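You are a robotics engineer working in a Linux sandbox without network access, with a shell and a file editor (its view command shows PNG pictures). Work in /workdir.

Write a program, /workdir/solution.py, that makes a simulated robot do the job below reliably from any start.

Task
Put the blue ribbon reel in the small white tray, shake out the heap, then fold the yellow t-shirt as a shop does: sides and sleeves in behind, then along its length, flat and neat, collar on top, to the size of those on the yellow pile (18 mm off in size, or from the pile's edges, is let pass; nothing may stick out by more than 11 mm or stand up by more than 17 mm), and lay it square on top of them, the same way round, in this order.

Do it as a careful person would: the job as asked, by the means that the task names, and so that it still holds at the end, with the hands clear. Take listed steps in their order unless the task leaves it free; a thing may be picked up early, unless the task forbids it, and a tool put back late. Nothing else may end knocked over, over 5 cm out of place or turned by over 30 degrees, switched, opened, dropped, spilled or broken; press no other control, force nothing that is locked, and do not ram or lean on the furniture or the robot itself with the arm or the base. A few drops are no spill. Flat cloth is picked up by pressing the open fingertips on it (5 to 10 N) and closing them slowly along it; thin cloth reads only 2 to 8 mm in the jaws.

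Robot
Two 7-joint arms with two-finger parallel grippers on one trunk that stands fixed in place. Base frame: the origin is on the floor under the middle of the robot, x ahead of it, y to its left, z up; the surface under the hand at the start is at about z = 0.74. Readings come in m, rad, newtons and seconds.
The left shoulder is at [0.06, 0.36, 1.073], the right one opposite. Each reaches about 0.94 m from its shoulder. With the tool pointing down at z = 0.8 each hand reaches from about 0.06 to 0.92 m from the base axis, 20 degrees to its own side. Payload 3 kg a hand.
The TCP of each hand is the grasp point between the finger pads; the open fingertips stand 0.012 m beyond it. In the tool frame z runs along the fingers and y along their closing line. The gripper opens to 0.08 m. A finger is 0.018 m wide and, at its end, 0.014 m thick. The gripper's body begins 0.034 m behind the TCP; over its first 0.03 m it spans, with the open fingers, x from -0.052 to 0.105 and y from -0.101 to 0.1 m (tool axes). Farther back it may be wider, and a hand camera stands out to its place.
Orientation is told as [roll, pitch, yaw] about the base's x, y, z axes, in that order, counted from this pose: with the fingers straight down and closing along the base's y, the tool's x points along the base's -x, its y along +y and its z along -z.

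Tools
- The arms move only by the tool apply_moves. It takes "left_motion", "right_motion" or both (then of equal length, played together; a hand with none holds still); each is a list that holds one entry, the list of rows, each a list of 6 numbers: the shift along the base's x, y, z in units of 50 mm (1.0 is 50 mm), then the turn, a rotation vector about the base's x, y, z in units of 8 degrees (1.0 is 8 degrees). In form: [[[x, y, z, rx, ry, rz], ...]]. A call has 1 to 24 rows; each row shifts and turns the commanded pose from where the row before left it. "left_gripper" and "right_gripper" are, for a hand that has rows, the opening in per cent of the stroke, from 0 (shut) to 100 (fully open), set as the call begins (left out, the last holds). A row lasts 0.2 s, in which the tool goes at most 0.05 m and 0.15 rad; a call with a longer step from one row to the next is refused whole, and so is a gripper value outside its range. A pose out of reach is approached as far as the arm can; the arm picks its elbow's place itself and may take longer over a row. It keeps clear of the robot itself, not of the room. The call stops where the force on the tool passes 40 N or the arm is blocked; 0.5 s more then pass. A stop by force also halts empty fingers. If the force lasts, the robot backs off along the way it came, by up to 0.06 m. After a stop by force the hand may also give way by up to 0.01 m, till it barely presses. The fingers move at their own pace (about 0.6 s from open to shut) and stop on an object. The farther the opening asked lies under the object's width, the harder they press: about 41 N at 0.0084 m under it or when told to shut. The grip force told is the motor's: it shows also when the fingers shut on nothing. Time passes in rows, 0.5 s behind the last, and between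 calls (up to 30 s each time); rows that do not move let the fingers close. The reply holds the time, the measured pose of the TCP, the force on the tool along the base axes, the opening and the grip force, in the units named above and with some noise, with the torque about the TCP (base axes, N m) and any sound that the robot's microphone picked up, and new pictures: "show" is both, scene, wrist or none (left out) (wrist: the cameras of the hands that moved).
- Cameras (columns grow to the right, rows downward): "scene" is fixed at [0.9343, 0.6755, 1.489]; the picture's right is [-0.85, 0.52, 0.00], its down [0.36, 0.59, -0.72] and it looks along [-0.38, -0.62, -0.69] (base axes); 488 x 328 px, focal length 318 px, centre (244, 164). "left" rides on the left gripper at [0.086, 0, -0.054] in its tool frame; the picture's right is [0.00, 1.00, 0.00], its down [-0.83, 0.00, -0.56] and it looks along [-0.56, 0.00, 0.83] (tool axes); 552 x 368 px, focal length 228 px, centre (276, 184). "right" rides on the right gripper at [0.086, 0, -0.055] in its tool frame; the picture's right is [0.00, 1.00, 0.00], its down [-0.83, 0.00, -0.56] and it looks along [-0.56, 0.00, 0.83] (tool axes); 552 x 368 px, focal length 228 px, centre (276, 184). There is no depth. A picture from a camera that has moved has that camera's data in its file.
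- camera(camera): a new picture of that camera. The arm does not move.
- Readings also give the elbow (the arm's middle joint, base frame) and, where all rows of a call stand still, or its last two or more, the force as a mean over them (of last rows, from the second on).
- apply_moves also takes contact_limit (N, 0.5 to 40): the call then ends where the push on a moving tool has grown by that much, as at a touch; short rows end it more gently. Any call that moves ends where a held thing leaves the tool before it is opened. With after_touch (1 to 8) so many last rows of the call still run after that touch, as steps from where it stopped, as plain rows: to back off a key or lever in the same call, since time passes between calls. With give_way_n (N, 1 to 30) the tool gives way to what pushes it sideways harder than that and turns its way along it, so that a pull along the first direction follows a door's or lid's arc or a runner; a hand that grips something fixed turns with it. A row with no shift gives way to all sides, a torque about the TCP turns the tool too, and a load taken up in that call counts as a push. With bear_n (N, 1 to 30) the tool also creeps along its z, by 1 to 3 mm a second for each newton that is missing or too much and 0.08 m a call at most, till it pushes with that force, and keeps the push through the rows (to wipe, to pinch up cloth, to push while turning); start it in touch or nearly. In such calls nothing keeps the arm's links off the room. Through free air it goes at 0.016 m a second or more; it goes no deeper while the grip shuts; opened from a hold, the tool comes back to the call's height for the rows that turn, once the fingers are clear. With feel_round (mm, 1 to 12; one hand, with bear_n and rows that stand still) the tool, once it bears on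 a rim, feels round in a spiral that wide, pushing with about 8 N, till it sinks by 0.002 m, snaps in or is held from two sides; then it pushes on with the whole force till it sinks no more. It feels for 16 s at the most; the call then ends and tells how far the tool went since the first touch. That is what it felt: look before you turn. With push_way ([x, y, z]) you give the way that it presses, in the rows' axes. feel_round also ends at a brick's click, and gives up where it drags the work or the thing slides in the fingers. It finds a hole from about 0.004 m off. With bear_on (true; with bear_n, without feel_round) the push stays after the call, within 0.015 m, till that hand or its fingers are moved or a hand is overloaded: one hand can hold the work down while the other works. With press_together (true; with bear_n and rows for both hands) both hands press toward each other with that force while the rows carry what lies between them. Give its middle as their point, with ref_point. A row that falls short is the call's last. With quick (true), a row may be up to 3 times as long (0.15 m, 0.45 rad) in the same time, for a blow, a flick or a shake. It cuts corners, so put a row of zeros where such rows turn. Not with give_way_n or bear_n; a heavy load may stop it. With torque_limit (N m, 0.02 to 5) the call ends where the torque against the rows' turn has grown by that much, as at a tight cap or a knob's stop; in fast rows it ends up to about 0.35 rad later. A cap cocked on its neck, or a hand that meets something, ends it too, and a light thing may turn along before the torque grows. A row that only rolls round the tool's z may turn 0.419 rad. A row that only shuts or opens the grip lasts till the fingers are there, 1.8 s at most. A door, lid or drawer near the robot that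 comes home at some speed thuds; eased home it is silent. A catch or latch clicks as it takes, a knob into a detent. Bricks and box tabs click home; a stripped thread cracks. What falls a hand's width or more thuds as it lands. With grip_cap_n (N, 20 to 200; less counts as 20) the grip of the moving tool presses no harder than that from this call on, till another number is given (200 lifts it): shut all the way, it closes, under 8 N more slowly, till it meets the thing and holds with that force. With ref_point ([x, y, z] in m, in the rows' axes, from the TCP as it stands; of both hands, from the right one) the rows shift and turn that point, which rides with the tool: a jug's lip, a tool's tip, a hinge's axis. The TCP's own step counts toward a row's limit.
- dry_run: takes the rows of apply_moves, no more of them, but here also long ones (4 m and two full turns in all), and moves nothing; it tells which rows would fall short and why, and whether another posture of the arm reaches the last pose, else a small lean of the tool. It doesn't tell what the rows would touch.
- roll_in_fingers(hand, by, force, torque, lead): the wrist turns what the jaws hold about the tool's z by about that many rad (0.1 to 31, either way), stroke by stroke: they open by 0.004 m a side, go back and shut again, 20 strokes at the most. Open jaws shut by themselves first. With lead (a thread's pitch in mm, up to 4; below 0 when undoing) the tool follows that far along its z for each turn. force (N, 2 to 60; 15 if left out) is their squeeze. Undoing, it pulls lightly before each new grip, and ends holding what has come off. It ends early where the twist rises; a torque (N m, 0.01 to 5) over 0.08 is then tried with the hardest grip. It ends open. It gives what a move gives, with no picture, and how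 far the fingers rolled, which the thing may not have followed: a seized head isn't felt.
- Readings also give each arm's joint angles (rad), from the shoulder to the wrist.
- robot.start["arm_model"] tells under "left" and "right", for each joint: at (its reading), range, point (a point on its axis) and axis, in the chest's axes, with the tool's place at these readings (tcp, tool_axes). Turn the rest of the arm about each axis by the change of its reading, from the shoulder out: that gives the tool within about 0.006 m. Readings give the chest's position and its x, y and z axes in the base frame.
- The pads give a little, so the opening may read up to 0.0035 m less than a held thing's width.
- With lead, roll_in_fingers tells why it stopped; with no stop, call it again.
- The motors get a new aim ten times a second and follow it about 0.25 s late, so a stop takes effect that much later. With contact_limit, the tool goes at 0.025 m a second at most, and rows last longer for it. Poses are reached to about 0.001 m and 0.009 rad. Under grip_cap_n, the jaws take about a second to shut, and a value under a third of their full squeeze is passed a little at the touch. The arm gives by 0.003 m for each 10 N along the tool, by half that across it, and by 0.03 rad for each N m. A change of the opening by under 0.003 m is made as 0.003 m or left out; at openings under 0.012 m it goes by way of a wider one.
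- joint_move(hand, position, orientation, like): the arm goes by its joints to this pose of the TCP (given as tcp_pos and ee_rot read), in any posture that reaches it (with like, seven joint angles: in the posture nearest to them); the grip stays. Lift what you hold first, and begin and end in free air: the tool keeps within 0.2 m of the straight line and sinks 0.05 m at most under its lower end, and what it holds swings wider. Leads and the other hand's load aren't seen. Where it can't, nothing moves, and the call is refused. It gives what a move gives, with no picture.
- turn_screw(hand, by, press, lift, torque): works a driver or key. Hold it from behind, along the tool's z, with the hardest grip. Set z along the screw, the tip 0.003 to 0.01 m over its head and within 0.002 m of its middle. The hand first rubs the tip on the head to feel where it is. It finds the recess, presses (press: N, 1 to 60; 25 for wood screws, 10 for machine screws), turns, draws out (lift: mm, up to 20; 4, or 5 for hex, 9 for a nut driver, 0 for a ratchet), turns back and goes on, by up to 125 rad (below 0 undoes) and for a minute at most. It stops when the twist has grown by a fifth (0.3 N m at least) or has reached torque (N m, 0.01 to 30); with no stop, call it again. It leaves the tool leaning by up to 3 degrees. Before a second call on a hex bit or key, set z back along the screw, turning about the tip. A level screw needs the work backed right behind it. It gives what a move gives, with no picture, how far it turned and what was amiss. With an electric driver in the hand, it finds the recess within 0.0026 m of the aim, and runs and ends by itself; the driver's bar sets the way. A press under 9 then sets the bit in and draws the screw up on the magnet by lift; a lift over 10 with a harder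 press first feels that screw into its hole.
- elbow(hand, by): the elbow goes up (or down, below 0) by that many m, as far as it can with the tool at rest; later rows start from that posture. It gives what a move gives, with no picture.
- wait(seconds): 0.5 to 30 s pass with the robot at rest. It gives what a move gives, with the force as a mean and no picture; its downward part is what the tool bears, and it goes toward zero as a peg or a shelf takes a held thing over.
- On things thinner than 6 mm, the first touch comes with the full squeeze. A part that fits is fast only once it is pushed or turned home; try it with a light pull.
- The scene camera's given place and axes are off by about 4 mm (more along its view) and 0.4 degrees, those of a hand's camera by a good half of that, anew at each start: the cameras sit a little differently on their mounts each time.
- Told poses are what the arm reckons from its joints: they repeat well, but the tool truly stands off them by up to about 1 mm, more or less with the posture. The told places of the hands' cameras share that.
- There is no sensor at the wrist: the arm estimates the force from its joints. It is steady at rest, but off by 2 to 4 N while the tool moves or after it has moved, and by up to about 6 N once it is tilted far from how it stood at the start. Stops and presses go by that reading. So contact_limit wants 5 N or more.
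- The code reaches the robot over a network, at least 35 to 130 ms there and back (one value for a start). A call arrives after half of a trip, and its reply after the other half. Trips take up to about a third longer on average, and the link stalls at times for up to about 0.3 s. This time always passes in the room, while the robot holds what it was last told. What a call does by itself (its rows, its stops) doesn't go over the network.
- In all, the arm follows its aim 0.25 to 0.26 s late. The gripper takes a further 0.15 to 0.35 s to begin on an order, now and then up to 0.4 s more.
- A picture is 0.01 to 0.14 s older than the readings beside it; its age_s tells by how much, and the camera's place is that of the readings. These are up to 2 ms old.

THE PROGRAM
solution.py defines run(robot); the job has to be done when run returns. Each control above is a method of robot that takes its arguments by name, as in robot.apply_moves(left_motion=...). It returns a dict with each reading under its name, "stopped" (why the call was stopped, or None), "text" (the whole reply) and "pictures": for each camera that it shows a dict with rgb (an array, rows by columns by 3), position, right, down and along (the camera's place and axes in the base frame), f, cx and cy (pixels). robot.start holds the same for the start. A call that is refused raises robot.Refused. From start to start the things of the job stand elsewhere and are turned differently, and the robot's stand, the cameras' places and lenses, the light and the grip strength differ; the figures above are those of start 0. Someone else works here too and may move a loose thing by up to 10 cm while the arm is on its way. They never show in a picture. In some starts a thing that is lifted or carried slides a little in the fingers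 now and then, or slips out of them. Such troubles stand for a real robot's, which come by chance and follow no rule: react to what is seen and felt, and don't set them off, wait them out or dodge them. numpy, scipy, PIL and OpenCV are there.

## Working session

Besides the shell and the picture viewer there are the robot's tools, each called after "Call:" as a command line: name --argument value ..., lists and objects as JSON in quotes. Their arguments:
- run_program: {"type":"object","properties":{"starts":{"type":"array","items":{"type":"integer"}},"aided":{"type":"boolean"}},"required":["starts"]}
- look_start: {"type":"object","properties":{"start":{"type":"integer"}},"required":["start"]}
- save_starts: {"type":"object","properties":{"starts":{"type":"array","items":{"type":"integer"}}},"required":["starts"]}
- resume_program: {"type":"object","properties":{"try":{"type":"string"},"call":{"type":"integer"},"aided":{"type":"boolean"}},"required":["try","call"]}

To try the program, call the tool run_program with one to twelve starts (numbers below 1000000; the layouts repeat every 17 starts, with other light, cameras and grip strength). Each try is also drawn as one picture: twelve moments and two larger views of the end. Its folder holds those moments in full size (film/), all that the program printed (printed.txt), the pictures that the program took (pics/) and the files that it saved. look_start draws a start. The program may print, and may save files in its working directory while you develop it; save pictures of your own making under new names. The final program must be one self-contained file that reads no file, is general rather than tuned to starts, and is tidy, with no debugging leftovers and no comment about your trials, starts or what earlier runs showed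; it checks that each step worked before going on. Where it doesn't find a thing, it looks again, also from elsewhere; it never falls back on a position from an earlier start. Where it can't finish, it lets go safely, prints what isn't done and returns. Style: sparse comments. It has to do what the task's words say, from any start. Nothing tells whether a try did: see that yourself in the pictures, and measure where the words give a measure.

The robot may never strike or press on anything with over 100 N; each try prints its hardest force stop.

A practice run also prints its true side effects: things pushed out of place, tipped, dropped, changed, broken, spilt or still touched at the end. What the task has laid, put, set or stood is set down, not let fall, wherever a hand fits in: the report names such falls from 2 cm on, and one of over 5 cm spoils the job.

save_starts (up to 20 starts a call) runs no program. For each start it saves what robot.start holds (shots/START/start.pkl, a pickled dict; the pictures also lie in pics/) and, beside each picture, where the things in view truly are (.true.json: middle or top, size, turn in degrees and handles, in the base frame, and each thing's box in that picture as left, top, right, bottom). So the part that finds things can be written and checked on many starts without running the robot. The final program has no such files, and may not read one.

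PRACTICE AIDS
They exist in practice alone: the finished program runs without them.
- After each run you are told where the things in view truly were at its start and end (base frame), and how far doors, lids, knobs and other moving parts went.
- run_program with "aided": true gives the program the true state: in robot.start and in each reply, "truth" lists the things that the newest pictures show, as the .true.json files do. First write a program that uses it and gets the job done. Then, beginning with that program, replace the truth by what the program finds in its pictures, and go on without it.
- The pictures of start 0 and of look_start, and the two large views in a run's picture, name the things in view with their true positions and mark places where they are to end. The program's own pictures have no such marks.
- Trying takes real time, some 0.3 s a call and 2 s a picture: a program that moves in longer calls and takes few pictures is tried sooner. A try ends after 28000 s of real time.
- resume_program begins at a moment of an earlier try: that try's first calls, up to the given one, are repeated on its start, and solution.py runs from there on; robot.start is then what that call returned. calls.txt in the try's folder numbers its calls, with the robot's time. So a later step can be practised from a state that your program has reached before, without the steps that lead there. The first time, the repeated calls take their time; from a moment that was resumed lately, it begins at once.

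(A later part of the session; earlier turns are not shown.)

```bash
cd /workdir; cat src/d_job.py; cat dev/hook.py dev/e12.py dev/off.py dev/build.sh
```

```text
class Job:
    def __init__(self, robot):
        self.arms = Arms(robot)
        self.near = self.left = self.mat = self.pile = self.tray = None
        self.home = self.zone = None

    def views(self, y, spread=0.2, x=None):
        """Pictures from both hands, held side by side high over the table."""
        x = max(0.45, self.near + 0.17) if x is None else x
        self.arms.rise(HANDS, 0.88, 100)
        self.arms.move({hand: [(np.array([x, y + spread * SIDE[hand], 1.22]), turned(0, -10))]
                        for hand in HANDS}, 100)
        return [self.arms.picture(hand) for hand in HANDS]

    def on_table(self):
        x, y = GRID[..., 0], GRID[..., 1]
        return (x > self.near - 0.03) & (x < self.near + 0.75) & (y < self.left + 0.03)

    def survey(self):
        for x, y in ((0.45, 0), (0.5, -0.15), (0.4, 0.15)):
            pictures = self.views(y, 0.28, x)
            piles = [found for found in map(find_pile, pictures) if found]
            if not piles:
                continue
            self.mat, self.pile = min(piles, key=lambda found: np.abs(found[0].size - MAT_SIZE).sum())
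            maps = [Map(picture, TABLE) for picture in pictures]
            x, y = self.mat.centre
            self.left = find_edge(maps, 1, (y + 0.17, 0.8), (x - 0.15, x + 0.5))
            self.near = self.left and find_edge(maps, 0, (x, 0.15), (-0.6, self.left))
            if self.near:
                return pictures
        raise Trouble("the pile and the table's edges were not found")

    def hover(self, hand, point, z, yaw=0.0):
        """Picture with the hand's camera about over a point, at height z."""
        rotation = turned(yaw, -10)
        self.arms.rise([hand], 0.9)
        self.arms.move({hand: [(at(point + 0.02 * heading(yaw), z - 0.07), rotation)]})
        return self.arms.picture(hand)

    def park(self, hand):
        self.arms.rise([hand], 0.9)
        self.arms.move({hand: [(np.array([0.42, 0.5 * SIDE[hand], 1.08]), turned())]})

    def reel_in(self, picture, region):
        """Where the reel stands, on the pile or on the table; None if it is not seen."""
        on_pile = painted(corners(self.pile, 0.005))
        found = [(find_reel(picture, z + REEL_HEIGHT, region & part), z)
                 for z, part in ((PILE_TOP, on_pile), (TABLE, ~grown(on_pile, 0.02)))]
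        (point, score), z = max(found, key=lambda item: item[0][1])
        return at(point, z) if score > 0.35 else None

    def look_for_tray(self, pictures):
        region = self.on_table() & ~painted(corners(self.mat, 0.02))
        for y in (None, -0.35, 0.0):
            if y is not None:
                pictures = self.views(y, 0.25)
            for picture in pictures[::-1]:
                self.tray = find_tray(picture, region) or self.tray
                if self.tray:
                    return
        raise Trouble("the tray was not found")

    def pick_reel(self, hand, reel, lean):
        arms = self.arms
        for height in (0.13, 0.05, 0.05, 0.05):
            rotation = turned(bearing(from_shoulder(hand, reel)), lean)
            arms.move({hand: [(reel + rotation.apply(UP) * height + 0.015 * UP, rotation)]}, 100)
            seen = self.reel_in(arms.picture(hand), np.linalg.norm(GRID - reel[:2], axis=2) < 0.16)
            if seen is None:
                raise Trouble("the reel was lost from sight")
            moved, reel = np.linalg.norm(seen - reel), seen
            if height < 0.1 and moved < 0.01:
                break
        arms.move({hand: [(reel + rotation.apply(UP) * height + 0.015 * UP, rotation)
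                          for height in (0.03, 0)]}, step=0.025)
        arms.grip([hand], 0)
        if not 0.035 < arms.gap(hand) < 0.056:
            raise Trouble("the reel is not in the hand")

    def put_reel(self, hand, lean):
        arms = self.arms
        arms.rise([hand], 0.9)
        for _ in range(4):
            goal = at(self.tray.centre, TABLE + 0.019)
            rotation = turned(bearing(from_shoulder(hand, goal)), lean)
            arms.move({hand: [(goal + rotation.apply(UP) * 0.14, rotation)]})
            self.tray = find_tray(arms.picture(hand), np.linalg.norm(GRID - goal[:2], axis=2) < 0.25,
                                  held=True) or self.tray
            goal = at(self.tray.centre, goal[2])
            arms.move({hand: [(goal + rotation.apply(UP) * 0.05, rotation)]})
            view = Map(arms.picture(hand), TABLE + 0.016, held=True)
            if view.grey[view.seen & painted(corners(self.tray, -0.012))].mean() > 0.8:
                break
        else:
            raise Trouble("the tray was lost from sight")
        arms.move({hand: [(goal + 0.012 * UP, rotation)]}, step=0.025)
        arms.play({hand: [np.r_[-0.004 * UP, 0, 0, 0]] * 5}, contact_limit=5)
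        arms.grip([hand], 80)
        arms.move({hand: [(goal + rotation.apply(UP) * 0.16, rotation)]})

    def reel_in_tray(self, picture):
        return find_reel(picture, TABLE + 0.004 + REEL_HEIGHT, painted(corners(self.tray, -0.02)))[1] > 0.35

    def move_reel(self, pictures):
        hand = "right"
        for _ in range(5):
            self.look_for_tray(pictures)
            if any(map(self.reel_in_tray, pictures)):
                return
            found = [self.reel_in(picture, self.on_table()) for picture in pictures]
            reel = next((point for point in found if point is not None), None)
            try:
                if reel is None:
                    raise Trouble("the reel was not found")
                goal = at(self.tray.centre, TABLE + 0.02)
                out = bearing(from_shoulder(hand, goal))
                lean = next((lean for lean in range(0, 18, 2) if strain(hand, goal, turned(out, lean)) < 0.97), 18)
                self.park(other(hand))
                self.pick_reel(hand, reel, lean)
                self.put_reel(hand, lean)
                if self.reel_in_tray(self.arms.picture(hand)):
                    return
            except Trouble as trouble:
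                print("Trying the reel again:", trouble)
            pictures = self.views(-0.1, 0.28)
        raise Trouble("the reel is not in the tray")

    def shirt_in(self, pictures):
        """The loose shirt's patch on the table, and its print."""
        maps = [Map(picture, TABLE + 0.004) for picture in pictures]
        pile = np.zeros(SHAPE, bool)
        for picture in pictures:
            eye, top = picture["position"], corners(self.pile, 0.014)
            shadow = eye[:2] + (top - eye[:2]) * (eye[2] - TABLE) / (eye[2] - PILE_TOP)
            pile |= painted(cv2.convexHull(np.vstack([top, shadow]).astype("f4"))[:, 0])
        cloth = agreed(maps, lambda view: view.yellow | view.pink) & ~pile
        lines = outlines(grown(grown(grown(cloth, 0.004), -0.008), 0.004), 0.008)
        if not lines:
            raise Trouble("the shirt was not found")
        mask = painted(lines[0])
        return mask, agreed(maps, lambda view: view.pink) & mask

    def plan_room(self):
        """Where the mat is to stand while the shirt is spread, and the middle of the room this gives."""
        half = np.ptp(corners(self.mat)[:, 1]) / 2
        y, tray = self.mat.centre[1], self.tray.centre[1] + 0.1
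        to_left = np.clip(-0.04 + 0.3 + half, y, self.left - 0.1)
        to_right = np.clip(-0.3 - half, tray + half, y)
        plans = []
        for stand, low, high in ((to_left, tray, to_left - half), (to_right, to_right + half, self.left)):
            room = min(0.3, (high - low) / 2)
            middle = np.clip(0, low + room, high - room)
            plans.append((abs(middle) + 5 * (0.3 - room), stand, middle))
        return min(plans)[1:]

    def look_at_pile(self, hand):
        found = find_pile(self.hover(hand, self.mat.centre, 1.15))
        if not found:
            raise Trouble("the pile was lost from sight")
        self.mat, self.pile = found

    def push_mat(self, hand, centre, yaw):
        """Slide the mat sideways with two fingertips on its edge."""
        arms, side = self.arms, np.sign(centre[1] - self.mat.centre[1])
        way = unit(centre - self.mat.centre)

        def pose(centre, yaw, back, z):
            inward = side * heading(yaw + 90)
            point = centre - way * (MAT_SIZE[1] / 2 + 0.0115 + back) / (way @ inward)
            return at(point, z), turned(yaw - 90 * SIDE[hand], 12, bearing(inward))

        start = self.mat.centre, self.mat.yaw
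        arms.move({hand: [pose(*start, 0.025, 0.88), pose(*start, 0.02, TABLE + 0.025)]}, 100)
        z = TABLE + 0.0148
        arms.move({hand: [pose(*start, 0.018, z), pose(*start, -0.005, z)]}, step=0.008)
        arms.move({hand: [pose(centre, yaw, 0, z)]}, step=0.02)
        arms.move({hand: [pose(centre, yaw, 0.02, z + 0.005), pose(centre, yaw, 0.03, 0.9)]})
        shift = centre - self.mat.centre
        self.mat = self.mat._replace(centre=centre)
        self.pile = self.pile._replace(centre=self.pile.centre + shift)

    def lift_heap(self, mask):
        arms, hand = self.arms, "left"
        line, sharp = tips(mask)
        cost = [strain(hand, at(point, TABLE), turned(0, 0)) for point in line]
        usable = (line[:, 1] < self.left - 0.04) & (line[:, 0] > self.near + 0.03)
        usable &= line[:, 0] < line[:, 0].mean()
        tip = line[np.argmax(sharp + usable - 3 * np.maximum(np.array(cost) - 1.03, 0))]
        spot = inside_tip(mask, tip)
        arms.pinch({hand: level(hand, at(spot, TABLE), bearing(from_shoulder(hand, spot)))}, 70, clear=0.03)
        hold = np.array([self.near + 0.2, min(spot[1], 0.4), 1.38])
        arms.move({hand: [reaching(hand, at(spot, 0.9), 0), reaching(hand, at(hold, 1.15), 0),
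                          reaching(hand, hold, 0)]})
        arms.shake([hand], 3)

    def trail(self, hand):
        """Lay the shirt, hanging from one hand, out in a line."""
        side = SIDE[hand]
        first = np.array([self.near + 0.04, self.zone - 0.24 * side, 1.33])
        last = np.array([min(self.near + 0.42, 0.72), self.zone + 0.24 * side, TABLE + 0.035])
        yaw = -38 * side
        self.arms.move({hand: [reaching(hand, first, yaw)]})
        self.arms.move({hand: [reaching(hand, first + (last - first) * part, yaw)
                               for part in (0.33, 0.67, 1)]}, step=0.035)
        self.arms.grip([hand], 70)
        return unit((first - last)[:2])

    def pinch_pair(self, first, second, opening):
        """Pinch two points, each with the hand that suits it, closing across the line between them."""
        choices = []
        for spots in ((first, second), (second, first)):
            angle = wrap(bearing(spots[0] - spots[1]) - 90)
            poses = {hand: level(hand, at(spot, TABLE + TIP), angle - 90 * SIDE[hand])
                     for hand, spot in zip(HANDS, spots)}
            worst = max(strain(hand, *pose) for hand, pose in poses.items())
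            if abs(angle) < 115:
                choices.append((max(worst, 0.95) + abs(angle) / 2000, angle, poses))
        _, angle, poses = min(choices, key=lambda choice: choice[0])
        self.arms.move({hand: [(at(point, 0.98), rotation)] for hand, (point, rotation) in poses.items()}, opening)
        self.arms.pinch(poses, opening, clear=0.02)
        return poses

    def pair(self, middle, width, angle=0.0):
        return {hand: reaching(hand, middle + at(heading(angle + 90), 0) * SIDE[hand] * width / 2,
                               angle - 90 * SIDE[hand]) for hand in HANDS}

    def move_pair(self, stations, step=0.047):
        self.arms.move({hand: [station[hand] for station in stations] for hand in HANDS}, step=step)
        if not self.arms.holding(HANDS):
            raise Trouble("the shirt slipped out of a hand")

    def span(self):
        left, right = self.arms.position("left"), self.arms.position("right")
        return (left + right) / 2, np.linalg.norm(left - right), wrap(bearing(left - right) - 90)

    def hang(self, stretch):
        """Lift the shirt by both hands, draw it taut and shake it out."""
        middle, width, angle = self.span()
        width -= 0.01
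        top = np.array([self.near + 0.14, self.zone, 1.27])
        self.move_pair([self.pair(at(middle + (top - middle) * part, z), width, angle * (1 - part))
                        for part, z in ((0, 0.88), (0.3, 1.02), (0.65, 1.15), (1, top[2]))])
        if stretch:
            count = int(np.clip((0.62 - width) / 0.02, 1, 20))
            rows = [np.array([0, 0.02, 0, 0, 0, 0])] * count
            self.arms.play({"left": rows}, contact_limit=7)
            width = self.span()[1] - 0.02
            self.move_pair([self.pair(top, width)])
        self.arms.shake(HANDS)
        return width

    def lay(self, width, far, drop=0.5):
        first = np.array([max(0.27, far - drop - 0.03), self.zone, TABLE + drop + 0.02])
        last = np.array([far, self.zone, TABLE + 0.035])
        self.move_pair([self.pair(first, width)])
        self.move_pair([self.pair(first + (last - first) * part, width) for part in (0.33, 0.67, 1)], 0.04)
        self.arms.grip(HANDS, 60)
        self.arms.move({hand: [(self.arms.position(hand) + [0.015, 0, 0.05], None)] for hand in HANDS})


import builtins, os, time
_log = open('log.txt', 'a')
_T0 = time.time()
def print(*a, **k): builtins.print(*a, **k, file=_log, flush=True)
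def startno(): return int(os.getcwd().split('start')[-1].split('_')[0])
_n = [0]
class Spy:
    def __init__(s, r): s.r = r; s.Refused = r.Refused; s.start = r.start; s.truth = None
    def __getattr__(s, name):
        def call(**k):
            r = getattr(s.r, name)(**k); _n[0] += 1
            if r.get('truth') and name == 'camera': s.truth = r['truth']
            if name == 'apply_moves':
                extra = [l for l in r['text'].split('\n') if ': [' not in l and 'finger_' not in l and not l.startswith('time') and l.strip()]
                print('  #%d t=%.1f' % (_n[0], r['time']), {a: b for a, b in k.items() if 'motion' not in a}, *['%s %s %s F%s g%.4f' % (h[0], np.round(r[h+'_tcp_pos'], 3).tolist(), np.round(np.degrees(r[h+'_ee_rot'])).astype(int).tolist(), r[h+'_ft_force'], r[h+'_finger_gap']) for h in HANDS if h+'_motion' in k], r['stopped'] or '', ' / '.join(extra)[:260])
            elif name == 'camera': print('  #%d camera %s' % (_n[0], k['camera']))
            return r
        return call
def truth(job, tag='', names=('yellow t-shirt',)):
    for t in job.arms.robot.truth or []:
        if t['name'] in names and 'centre' in t:
            print('TRUE', tag, t['name'], {k: t[k] for k in ('own_corners', 'neck', 'lies_open', 'top_z', 'centre', 'yaw', 'corners') if k in t and (k != 'corners' or tag.startswith('p'))}, 'real %.0f' % (time.time() - _T0))
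def dump(tag, pictures, marks=(), lines=(), z=TABLE + 0.004):
    maps = [Map(p, z) for p in pictures]
    w = sum(m.seen[..., None] * 1.0 for m in maps)
    im = np.ascontiguousarray((sum(m.rgb * m.seen[..., None] for m in maps) / np.maximum(w, 1)).astype('u1'))
    for l in lines: cv2.polylines(im, [np.round(cells(l)).astype('i4')], True, (0, 0, 255), 1)
    for p in marks: cv2.circle(im, tuple(np.round(cells(p[:2])).astype(int).tolist()), 4, (255, 0, 0), -1)
    im = im[30:440, 340:860][::-1, ::-1].copy()
    cv2.putText(im, 's%d %s' % (startno(), tag), (4, 14), 0, 0.5, (255, 0, 0), 1)
    cv2.imwrite('v%03d_%s.png' % (_n[0], tag.split()[0]), im[..., ::-1])
def run(robot):
    job = Job(Spy(robot)); arms = job.arms
    try:
        pictures = job.survey(); print(job.near, job.left, job.mat, job.pile)
        job.move_reel(pictures)
        job.look_at_pile('right'); print(job.mat, job.pile); truth(job, 'pile', ('grey pile mat', 'folded yellow t-shirt'))
        pictures = job.views(0.1, 0.25)
        mask, _ = job.shirt_in(pictures); dump('heap', pictures, lines=outlines(mask))
        stand, job.zone = job.plan_room(); print('room', stand, job.zone)
        job.park('right')
        job.lift_heap(mask)
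        job.home = job.mat
        arms.move({'left': [reaching('left', np.array([job.near + 0.2, min(0.5, job.left - 0.05), 1.38]), 0)]})
        job.push_mat('right', np.array([job.mat.centre[0], stand]), job.mat.yaw)
        job.park('right')
        back = job.trail('left')
        pictures = job.views(job.zone); truth(job, 'pile', ('grey pile mat', 'folded yellow t-shirt'))
        job.mat, job.pile = find_pile(pictures[0 if stand > job.zone else 1]) or (job.mat, job.pile); print(job.mat, job.pile)
        keep = None
        for n in range(4):
            mask, pink = job.shirt_in(pictures); truth(job, 'round%d' % n)
            line = outlines(mask)[0]
            if keep is None:
                old, new = farthest(line, -back), farthest(line, back)
            else:
                old, new = farthest(line, [0.8, keep]), farthest(line, [-1, 0.35 * keep])
            old, new = inside_tip(mask, old), inside_tip(mask, new)
            dump('round%d' % n, pictures, [old, new], [line])
            if n == 3: break
            poses = job.pinch_pair(old, new, 55)
            keep = 1 if np.linalg.norm(poses['left'][0][:2] - new) < 0.01 else -1
            width = job.hang(True); print('width', width)
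            job.lay(width, min(0.78, job.near + 0.48), 0.46)
            pictures = job.views(job.zone)
    except Trouble as t:
        print('TROUBLE', t); arms.picture('scene')
import sys,json,pickle,time,glob,os,re; sys.path.insert(0,'/workdir/dev')
from util import loadpic
from mont import mont
exec(''.join(open(f).read() for f in sorted(glob.glob('/workdir/src/*.py'))))
def pairs(run):
    fs=sorted(glob.glob(f'/workdir/runs/{run}/pics/*.png')); out=[]
    for a,b in zip(fs,fs[1:]):
        if a.endswith('left.png') and b.endswith('right.png') and '/000_' not in a:
            A,B=loadpic(a),loadpic(b)
            if A['position'][2]>1.2 and B['position'][2]>1.2: out.append((os.path.basename(a)[:3],[A,B]))
    return out
def fake(pictures):
    job=Job.__new__(Job); f=[x for x in map(find_pile,pictures) if x]
    job.mat,job.pile=min(f,key=lambda found: np.abs(found[0].size - MAT_SIZE).sum()) if f else (None,Box(np.array([0.5,0.9]),0,np.array([.2,.2])))
    return job
def draw(tag,pictures,marks=(),lines=(),z=TABLE+0.004,crop=(30,440,400,800)):
    maps=[Map(p,z) for p in pictures]; w=sum(m.seen[...,None]*1.0 for m in maps)
    im=np.ascontiguousarray((sum(m.rgb*m.seen[...,None] for m in maps)/np.maximum(w,1)).astype('u1'))
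    for l,c in zip(lines,[(0,0,255),(255,0,0),(0,150,0),(0,0,0)]): cv2.polylines(im,[np.round(cells(l)).astype('i4')],True,c,1)
    for p in marks: cv2.circle(im,tuple(np.round(cells(p[:2])).astype(int).tolist()),4,(255,0,0),-1)
    im=im[crop[0]:crop[1],crop[2]:crop[3]][::-1,::-1].copy(); cv2.putText(im,tag,(4,14),0,0.45,(255,255,255),1)
    return im[...,::-1].copy()
#!/bin/sh
cd /workdir; cat src/*.py dev/hook.py "$@" > solution.py; python3 -m py_compile solution.py && rm -rf __pycache__
```

```bash
cd /workdir; cat dev/e14.py; ls runs; ls runs/015_start9 runs/015_start3; cat dev/mont.py dev/top.py dev/util.py; grep -n TRUE runs/015_start9/log.txt | cut -c1-600
```

```text
def run(robot):
    job = Job(Spy(robot)); arms = job.arms
    try:
        pictures = job.survey(); job.park('left')
        job.look_at_pile('right'); home=job.mat
        job.push_mat('right', job.mat.centre+[0,0.06], job.mat.yaw)
        arms.picture('right'); truth(job, 'pile', ('grey pile mat', 'folded yellow t-shirt'))
    except Trouble as t:
        print('TROUBLE', t); arms.picture('scene'); arms.picture('right'); truth(job, 'pile', ('grey pile mat', 'folded yellow t-shirt'))
002_start0
003_start0
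004_start0
004_start2
004_start4
004_start6
005_start0
005_start13
005_start2
005_start5
005_start6
005_start8
006_start13
007_start13
008_start13
009_start13
010_start13
011_start0
011_start1
011_start10
011_start11
011_start12
011_start14
011_start15
011_start16
011_start2
011_start3
011_start8
011_start9
012_start0
012_start9
013_start0
013_start10
013_start3
013_start9
014_start9
015_start10
015_start16
015_start3
015_start9
runs/015_start3:
calls.txt
film
film.png
log.txt
pics
printed.txt
solution.py
v026_heap.png
v046_round0.png
v062_round1.png
v078_round2.png
v094_round3.png

runs/015_start9:
calls.txt
film
film.png
log.txt
pics
printed.txt
solution.py
v030_heap.png
v050_round0.png
v066_round1.png
v082_round2.png
v098_round3.png
import sys,glob,cv2,numpy as np,os
def mont(files,out='/tmp/a.png',cols=3,w=488,h=326):
    ims=[]
    for f in files:
        im=cv2.imread(f) if isinstance(f,str) else f
        s=min(w/im.shape[1],h/im.shape[0]); im=cv2.resize(im,None,fx=s,fy=s,interpolation=cv2.INTER_AREA if s<1 else cv2.INTER_CUBIC)
        c=np.zeros((h,w,3),'u1'); c[:im.shape[0],:im.shape[1]]=im[:h,:w]
        if isinstance(f,str): cv2.putText(c,f.replace('runs/','').replace('pics/','').replace('start','s')[:-4][-34:],(3,12),0,0.42,(0,0,255),1)
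        ims.append(c)
    while len(ims)%cols: ims.append(np.zeros((h,w,3),'u1'))
    cv2.imwrite(out,np.vstack([np.hstack(ims[i:i+cols]) for i in range(0,len(ims),cols)]))
if __name__=='__main__':
    mont(sys.argv[4:],cols=int(sys.argv[1]),w=int(sys.argv[2]),h=int(sys.argv[3]))
import sys; sys.path.insert(0,'/workdir/dev')
from util import *
from mont import mont
x=tuple(map(float,sys.argv[1].split(',')[:2])); y=tuple(map(float,sys.argv[1].split(',')[2:4])); res=float(sys.argv[2]); cols=int(sys.argv[3])
z=float(sys.argv[1].split(',')[4]) if sys.argv[1].count(',')>3 else 0.745
ims=[grid(ortho(loadpic(f),z,x,y,res),x,y,res,0.1)[...,::-1].copy() for f in sys.argv[4:]]
mont(ims,cols=cols,w=ims[0].shape[1],h=ims[0].shape[0])
import numpy as np, cv2, pickle, json
def project(p, P):
    P=np.asarray(P,float); d=P-np.asarray(p['position'])
    z=d@np.asarray(p['along'])
    return np.stack([p['cx']+p['f']*(d@np.asarray(p['right']))/z, p['cy']+p['f']*(d@np.asarray(p['down']))/z],-1), z
def ortho(p,z=0.74,x=(0.2,1.2),y=(-1.1,0.8),res=0.002):
    xs=np.arange(x[1],x[0],-res); ys=np.arange(y[1],y[0],-res)
    X,Y=np.meshgrid(xs,ys,indexing='ij')
    uv,d=project(p,np.stack([X,Y,np.full_like(X,z)],-1))
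    uv[d<0.01]=-100
    return cv2.remap(p['rgb'],(uv[...,0]-.5).astype('f4'),(uv[...,1]-.5).astype('f4'),cv2.INTER_LINEAR)
def grid(im,x,y,res,step=0.1):
    im=im.copy()
    for v in np.arange(np.ceil(x[0]/step)*step,x[1],step):
        r=int((x[1]-v)/res); cv2.line(im,(0,r),(12,r),(255,0,0),1); cv2.putText(im,'%.1f'%v,(14,r+4),0,0.4,(255,0,0))
        for w in np.arange(np.ceil(y[0]/step)*step,y[1],step):
            cv2.circle(im,(int((y[1]-w)/res),r),1,(255,0,0),-1)
    for v in np.arange(np.ceil(y[0]/step)*step,y[1],step):
        c=int((y[1]-v)/res); cv2.putText(im,'%.1f'%v,(c-12,12),0,0.4,(255,0,0))
    return im
def loadpic(path):
    p=json.load(open(path.replace('.png','.json')))
    p={k:np.array(v) if isinstance(v,list) else v for k,v in p.items()}
    p['rgb']=cv2.imread(path)[...,::-1].copy()
    return p
def save(path,im): cv2.imwrite(path,im[...,::-1] if im.ndim==3 else im)
29:TRUE pile folded yellow t-shirt {'centre': [0.459, 0.105, 0.779], 'yaw': -94.0} real 40
30:TRUE pile folded yellow t-shirt {'centre': [0.465, 0.103, 0.758], 'yaw': -95.0} real 40
31:TRUE pile grey pile mat {'centre': [0.463, 0.105, 0.744], 'yaw': -94.0} real 40
57:TRUE round0 yellow t-shirt {'own_corners': [[0.511, 0.035, 0.746], [0.461, -0.193, 0.752], [0.439, -0.101, 0.758], [0.666, 0.223, 0.741]], 'neck': [0.606, 0.002, 0.742], 'lies_open': 0.33, 'top_z': 0.795, 'centre': [0.554, 0.022, 0.757]} real 366
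75:TRUE round1 yellow t-shirt {'own_corners': [[0.554, -0.067, 0.756], [0.727, -0.338, 0.755], [0.466, -0.136, 0.743], [0.734, 0.211, 0.751]], 'neck': [0.525, 0.117, 0.742], 'lies_open': 0.59, 'top_z': 0.771, 'centre': [0.644, -0.034, 0.747]} real 602
93:TRUE round2 yellow t-shirt {'own_corners': [[0.482, -0.274, 0.751], [0.745, -0.242, 0.751], [0.715, 0.115, 0.757], [0.304, 0.016, 0.741]], 'neck': [0.496, 0.14, 0.742], 'lies_open': 0.77, 'top_z': 0.783, 'centre': [0.566, -0.027, 0.748]} real 797
111:TRUE round3 yellow t-shirt {'own_corners': [[0.417, -0.183, 0.745], [0.395, 0.126, 0.746], [0.771, 0.195, 0.756], [0.724, -0.295, 0.748]], 'neck': [0.659, -0.026, 0.746], 'lies_open': 0.71, 'top_z': 0.778, 'centre': [0.634, -0.037, 0.746]} real 1070
```

View /workdir/start0/pics/000_scene.png

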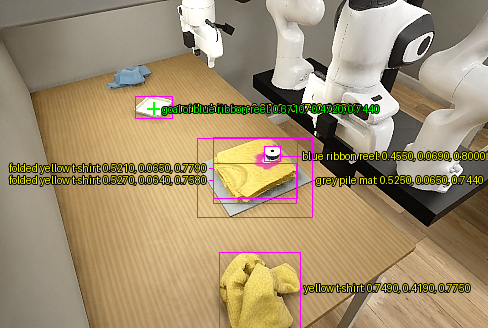

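```bash
cd /workdir; python3 dev/mont.py 4 390 310 runs/015_start9/v0{50,66,82,98}* runs/015_start3/v0{46,62,78,94}*; cat runs/015_start9/log.txt | sed -n 57,112p | cut -c1-220
```

```text
TRUE round0 yellow t-shirt {'own_corners': [[0.511, 0.035, 0.746], [0.461, -0.193, 0.752], [0.439, -0.101, 0.758], [0.666, 0.223, 0.741]], 'neck': [0.606, 0.002, 0.742], 'lies_open': 0.33, 'top_z': 0.795, 'centre': [0.55
  #51 t=93.1 {'left_gripper': 55.0, 'right_gripper': 55.0} l [0.682, 0.214, 0.979] [0, 0, -118] F[0.1, 0.5, -1.1] g0.0440 r [0.472, -0.175, 0.98] [0, 0, 61] F[-0.4, -0.8, 0.3] g0.0435  
  #52 t=94.8 {'left_gripper': 55.0, 'right_gripper': 55.0} l [0.681, 0.216, 0.772] [0, 0, -118] F[0.3, -0.1, -0.1] g0.0440 r [0.472, -0.175, 0.772] [0, 0, 62] F[0.9, 1.5, -0.3] g0.0435  
  #53 t=96.8 {'bear_n': 7} l [0.682, 0.215, 0.755] [0, 0, -118] F[-0.8, 0.5, 5.3] g0.0438 r [0.472, -0.175, 0.765] [0, 0, 62] F[-0.8, 0.1, 1.1] g0.0435  
  #54 t=102.5 {'bear_n': 7, 'left_gripper': 0.0, 'right_gripper': 0.0} l [0.682, 0.214, 0.755] [0, 0, -118] F[2.1, 0.3, 6.5] g0.0070 r [0.472, -0.175, 0.755] [0, 0, 62] F[-2.3, -0.1, 8.5] g0.0018  
  #55 t=106.1 {} l [0.391, 0.177, 1.265] [0, 0, -90] F[1.2, -0.2, -1.9] g0.0042 r [0.392, -0.256, 1.267] [0, 0, 90] F[-1.4, 1.8, 0.6] g0.0018  
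  #56 t=113.4 {'contact_limit': 7} l [0.391, 0.335, 1.266] [0, 0, -90] F[-0.4, -5.3, -0.9] g0.0042 stopped in row 9 (left hand): the force on the tool changed by as much as was asked; the commanded pose now lies on the r
  #57 t=114.5 {} l [0.392, 0.245, 1.27] [0, 0, -90] F[-2.0, -0.4, -0.4] g0.0042 r [0.392, -0.324, 1.27] [0, 0, 90] F[0.8, 4.6, 0.4] g0.0018  
  #58 t=117.1 {'quick': True} l [0.392, 0.245, 1.27] [0, 0, -90] F[0.7, -3.6, -2.0] g0.0042 r [0.392, -0.325, 1.27] [0, 0, 90] F[0.0, 1.7, 1.7] g0.0018  
width 0.5688010614800214
  #59 t=118.3 {} l [0.271, 0.244, 1.219] [0, 0, -90] F[-0.8, -1.9, -0.3] g0.0043 r [0.271, -0.325, 1.22] [0, 0, 90] F[-1.0, 1.5, -0.6] g0.0018  
  #60 t=122.5 {} l [0.73, 0.244, 0.778] [0, 0, -90] F[-0.4, -2.2, -1.5] g0.0043 r [0.731, -0.324, 0.776] [0, 0, 90] F[-1.4, 1.7, 0.4] g0.0018  
  #61 t=124.7 {'left_gripper': 60.0, 'right_gripper': 60.0} l [0.732, 0.246, 0.776] [0, 0, -90] F[0.4, -0.1, -2.2] g0.0482 r [0.731, -0.324, 0.775] [0, 0, 90] F[-0.4, 0.2, 0.2] g0.0478  
  #62 t=125.8 {} l [0.746, 0.246, 0.826] [0, 0, -90] F[0.1, -0.6, -0.9] g0.0482 r [0.746, -0.325, 0.825] [0, 0, 90] F[-1.5, 1.1, 1.0] g0.0478  
  #63 t=127.3 {'left_gripper': 100.0, 'right_gripper': 100.0} l [0.746, 0.246, 0.88] [0, 0, -90] F[0.0, -1.1, -0.8] g0.0800 r [0.746, -0.324, 0.88] [0, 0, 90] F[-0.2, -0.6, 0.8] g0.0798  
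  #64 t=130.6 {'left_gripper': 100.0, 'right_gripper': 100.0} l [0.45, 0.16, 1.22] [0, 10, 0] F[-0.6, 0.3, -0.8] g0.0800 r [0.45, -0.24, 1.219] [0, 10, 0] F[0.7, 0.5, 0.5] g0.0798  
  #65 camera left
  #66 camera right
TRUE round1 yellow t-shirt {'own_corners': [[0.554, -0.067, 0.756], [0.727, -0.338, 0.755], [0.466, -0.136, 0.743], [0.734, 0.211, 0.751]], 'neck': [0.525, 0.117, 0.742], 'lies_open': 0.59, 'top_z': 0.771, 'centre': [0.6
  #67 t=135.4 {'left_gripper': 55.0, 'right_gripper': 55.0} l [0.469, -0.137, 0.98] [0, 0, -36] F[0.5, -0.2, -0.3] g0.0440 r [0.726, -0.319, 0.981] [0, 0, 145] F[2.1, -0.3, 0.2] g0.0438  
  #68 t=137.1 {'left_gripper': 55.0, 'right_gripper': 55.0} l [0.469, -0.137, 0.772] [0, 0, -36] F[-0.6, -1.1, -0.5] g0.0440 r [0.726, -0.322, 0.771] [0, 0, 144] F[-0.4, -1.0, 1.4] g0.0438  
  #69 t=139.1 {'bear_n': 7} l [0.469, -0.137, 0.756] [0, 0, -36] F[-0.2, 1.5, 3.6] g0.0442 r [0.726, -0.322, 0.759] [0, 0, 144] F[0.5, -0.2, 0.7] g0.0438  
  #70 t=144.7 {'bear_n': 7, 'left_gripper': 0.0, 'right_gripper': 0.0} l [0.47, -0.138, 0.756] [0, 0, -35] F[0.9, 0.6, 6.8] g0.0066 r [0.726, -0.322, 0.757] [0, 0, 144] F[-1.3, -1.6, 7.1] g0.0030  
  #71 t=148.5 {} l [0.39, 0.114, 1.265] [0, 0, -90] F[-0.4, -0.6, -1.6] g0.0035 r [0.391, -0.193, 1.267] [0, 0, 90] F[-0.5, 0.5, 0.3] g0.0030  
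  #72 t=154.1 {'contact_limit': 7} l [0.39, 0.227, 1.265] [0, 0, -90] F[-0.4, -4.7, -1.6] g0.0035 stopped in row 7 (left hand): the force on the tool changed by as much as was asked; the commanded pose now lies on the ro
  #73 t=155.2 {} l [0.392, 0.159, 1.27] [0, 0, -90] F[1.1, -3.5, -1.5] g0.0035 r [0.392, -0.239, 1.269] [0, 0, 90] F[0.3, 2.9, 2.1] g0.0030  
  #74 t=157.8 {'quick': True} l [0.393, 0.159, 1.271] [0, 0, -90] F[0.0, -4.3, -0.3] g0.0037 r [0.392, -0.239, 1.269] [0, 0, 90] F[0.3, 4.0, 1.5] g0.0030  
width 0.39570756548323716
  #75 t=159.0 {} l [0.271, 0.157, 1.219] [0, 0, -90] F[0.8, -3.3, -2.1] g0.0037 r [0.271, -0.239, 1.22] [0, 0, 90] F[1.4, 3.6, -1.3] g0.0030  
  #76 t=163.2 {} l [0.731, 0.158, 0.777] [0, 0, -90] F[-0.2, -1.8, -1.5] g0.0037 r [0.731, -0.236, 0.776] [0, 0, 90] F[-0.6, 2.5, 0.9] g0.0030  
  #77 t=164.8 {'left_gripper': 60.0, 'right_gripper': 60.0} l [0.73, 0.158, 0.775] [0, 0, -90] F[0.8, 0.8, -1.1] g0.0483 r [0.731, -0.237, 0.775] [0, 0, 90] F[-0.6, 0.1, 0.2] g0.0482  
  #78 t=165.9 {} l [0.746, 0.158, 0.824] [0, 0, -90] F[0.2, -2.1, -0.1] g0.0483 r [0.747, -0.236, 0.825] [0, 0, 90] F[-0.3, -0.6, -1.8] g0.0482  
  #79 t=167.4 {'left_gripper': 100.0, 'right_gripper': 100.0} l [0.746, 0.158, 0.88] [0, 0, -90] F[0.0, -0.9, -0.3] g0.0800 r [0.746, -0.237, 0.881] [0, 0, 90] F[-1.9, 0.5, 1.9] g0.0800  
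  #80 t=170.4 {'left_gripper': 100.0, 'right_gripper': 100.0} l [0.45, 0.16, 1.22] [0, 10, 0] F[0.2, 0.4, -0.7] g0.0800 r [0.45, -0.241, 1.219] [0, 10, 0] F[0.3, 1.0, -1.1] g0.0800  
  #81 camera left
  #82 camera right
TRUE round2 yellow t-shirt {'own_corners': [[0.482, -0.274, 0.751], [0.745, -0.242, 0.751], [0.715, 0.115, 0.757], [0.304, 0.016, 0.741]], 'neck': [0.496, 0.14, 0.742], 'lies_open': 0.77, 'top_z': 0.783, 'centre': [0.566
  #83 t=175.7 {'left_gripper': 55.0, 'right_gripper': 55.0} l [0.725, 0.125, 0.981] [0, 0, -165] F[-0.5, 1.1, -1.0] g0.0440 r [0.321, 0.01, 0.98] [0, 0, 16] F[-3.1, 1.6, 1.3] g0.0440  
  #84 t=177.4 {'left_gripper': 55.0, 'right_gripper': 55.0} l [0.724, 0.126, 0.772] [0, 0, -164] F[0.5, 0.5, -0.7] g0.0440 r [0.322, 0.009, 0.772] [0, 0, 16] F[-0.1, -0.7, -0.5] g0.0440  
  #85 t=179.4 {'bear_n': 7} l [0.724, 0.126, 0.758] [0, 0, -164] F[0.5, -0.9, 2.1] g0.0442 r [0.321, 0.009, 0.757] [0, 0, 16] F[-0.4, 0.6, -0.4] g0.0440  
  #86 t=185.1 {'bear_n': 7, 'left_gripper': 0.0, 'right_gripper': 0.0} l [0.725, 0.125, 0.756] [0, 0, -164] F[-0.6, -1.0, 7.7] g0.0050 r [0.322, 0.01, 0.755] [0, -1, 16] F[0.7, -2.1, 7.2] g0.0070  
  #87 t=188.8 {} l [0.391, 0.166, 1.265] [0, 0, -90] F[-0.1, -0.9, -0.5] g0.0050 r [0.391, -0.245, 1.267] [0, 1, 90] F[-0.9, -0.2, 1.7] g0.0046  
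  #88 t=194.1 {'contact_limit': 7} l [0.391, 0.269, 1.265] [0, 0, -90] F[0.5, -4.9, -1.9] g0.0050 stopped in row 6 (left hand): the force on the tool changed by as much as was asked; the commanded pose now lies on the ro
  #89 t=195.2 {} l [0.391, 0.208, 1.27] [0, 0, -90] F[0.5, -0.7, -0.9] g0.0050 r [0.392, -0.286, 1.27] [0, 0, 90] F[0.3, 2.7, -1.1] g0.0046  
  #90 t=197.8 {'quick': True} l [0.392, 0.207, 1.27] [0, 0, -90] F[-1.3, -2.3, -1.9] g0.0050 r [0.392, -0.286, 1.27] [0, 0, 90] F[-0.3, 2.9, 0.3] g0.0046  
width 0.4921056336343118
  #91 t=199.1 {} l [0.271, 0.206, 1.22] [0, 0, -90] F[0.4, -1.4, -1.5] g0.0050 r [0.271, -0.287, 1.219] [0, 0, 90] F[1.1, 3.1, -0.4] g0.0046  
  #92 t=203.3 {} l [0.73, 0.205, 0.777] [0, 0, -90] F[-0.1, -1.0, -1.2] g0.0050 r [0.731, -0.285, 0.777] [0, 0, 90] F[-0.1, 1.2, 1.7] g0.0046  
  #93 t=205.2 {'left_gripper': 60.0, 'right_gripper': 60.0} l [0.731, 0.206, 0.775] [0, 0, -90] F[0.0, 0.0, -0.8] g0.0482 r [0.731, -0.286, 0.775] [0, 0, 90] F[-1.5, -2.1, -0.2] g0.0483  
  #94 t=206.2 {} l [0.746, 0.206, 0.826] [0, 0, -90] F[-1.0, -0.4, -2.2] g0.0482 r [0.747, -0.287, 0.826] [0, 0, 90] F[-1.8, 0.6, 1.3] g0.0483  
  #95 t=207.8 {'left_gripper': 100.0, 'right_gripper': 100.0} l [0.746, 0.206, 0.88] [0, 0, -90] F[-0.5, 0.2, -1.3] g0.0800 r [0.747, -0.286, 0.88] [0, 0, 90] F[-1.4, 0.0, 0.2] g0.0800  
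  #96 t=211.7 {'left_gripper': 100.0, 'right_gripper': 100.0} l [0.451, 0.16, 1.221] [0, 10, 0] F[-2.0, 0.7, -0.9] g0.0800 r [0.451, -0.24, 1.219] [0, 10, 0] F[0.1, -0.1, 1.5] g0.0800  
  #97 camera left
  #98 camera right
TRUE round3 yellow t-shirt {'own_corners': [[0.417, -0.183, 0.745], [0.395, 0.126, 0.746], [0.771, 0.195, 0.756], [0.724, -0.295, 0.748]], 'neck': [0.659, -0.026, 0.746], 'lies_open': 0.71, 'top_z': 0.778, 'centre': [0.6
```

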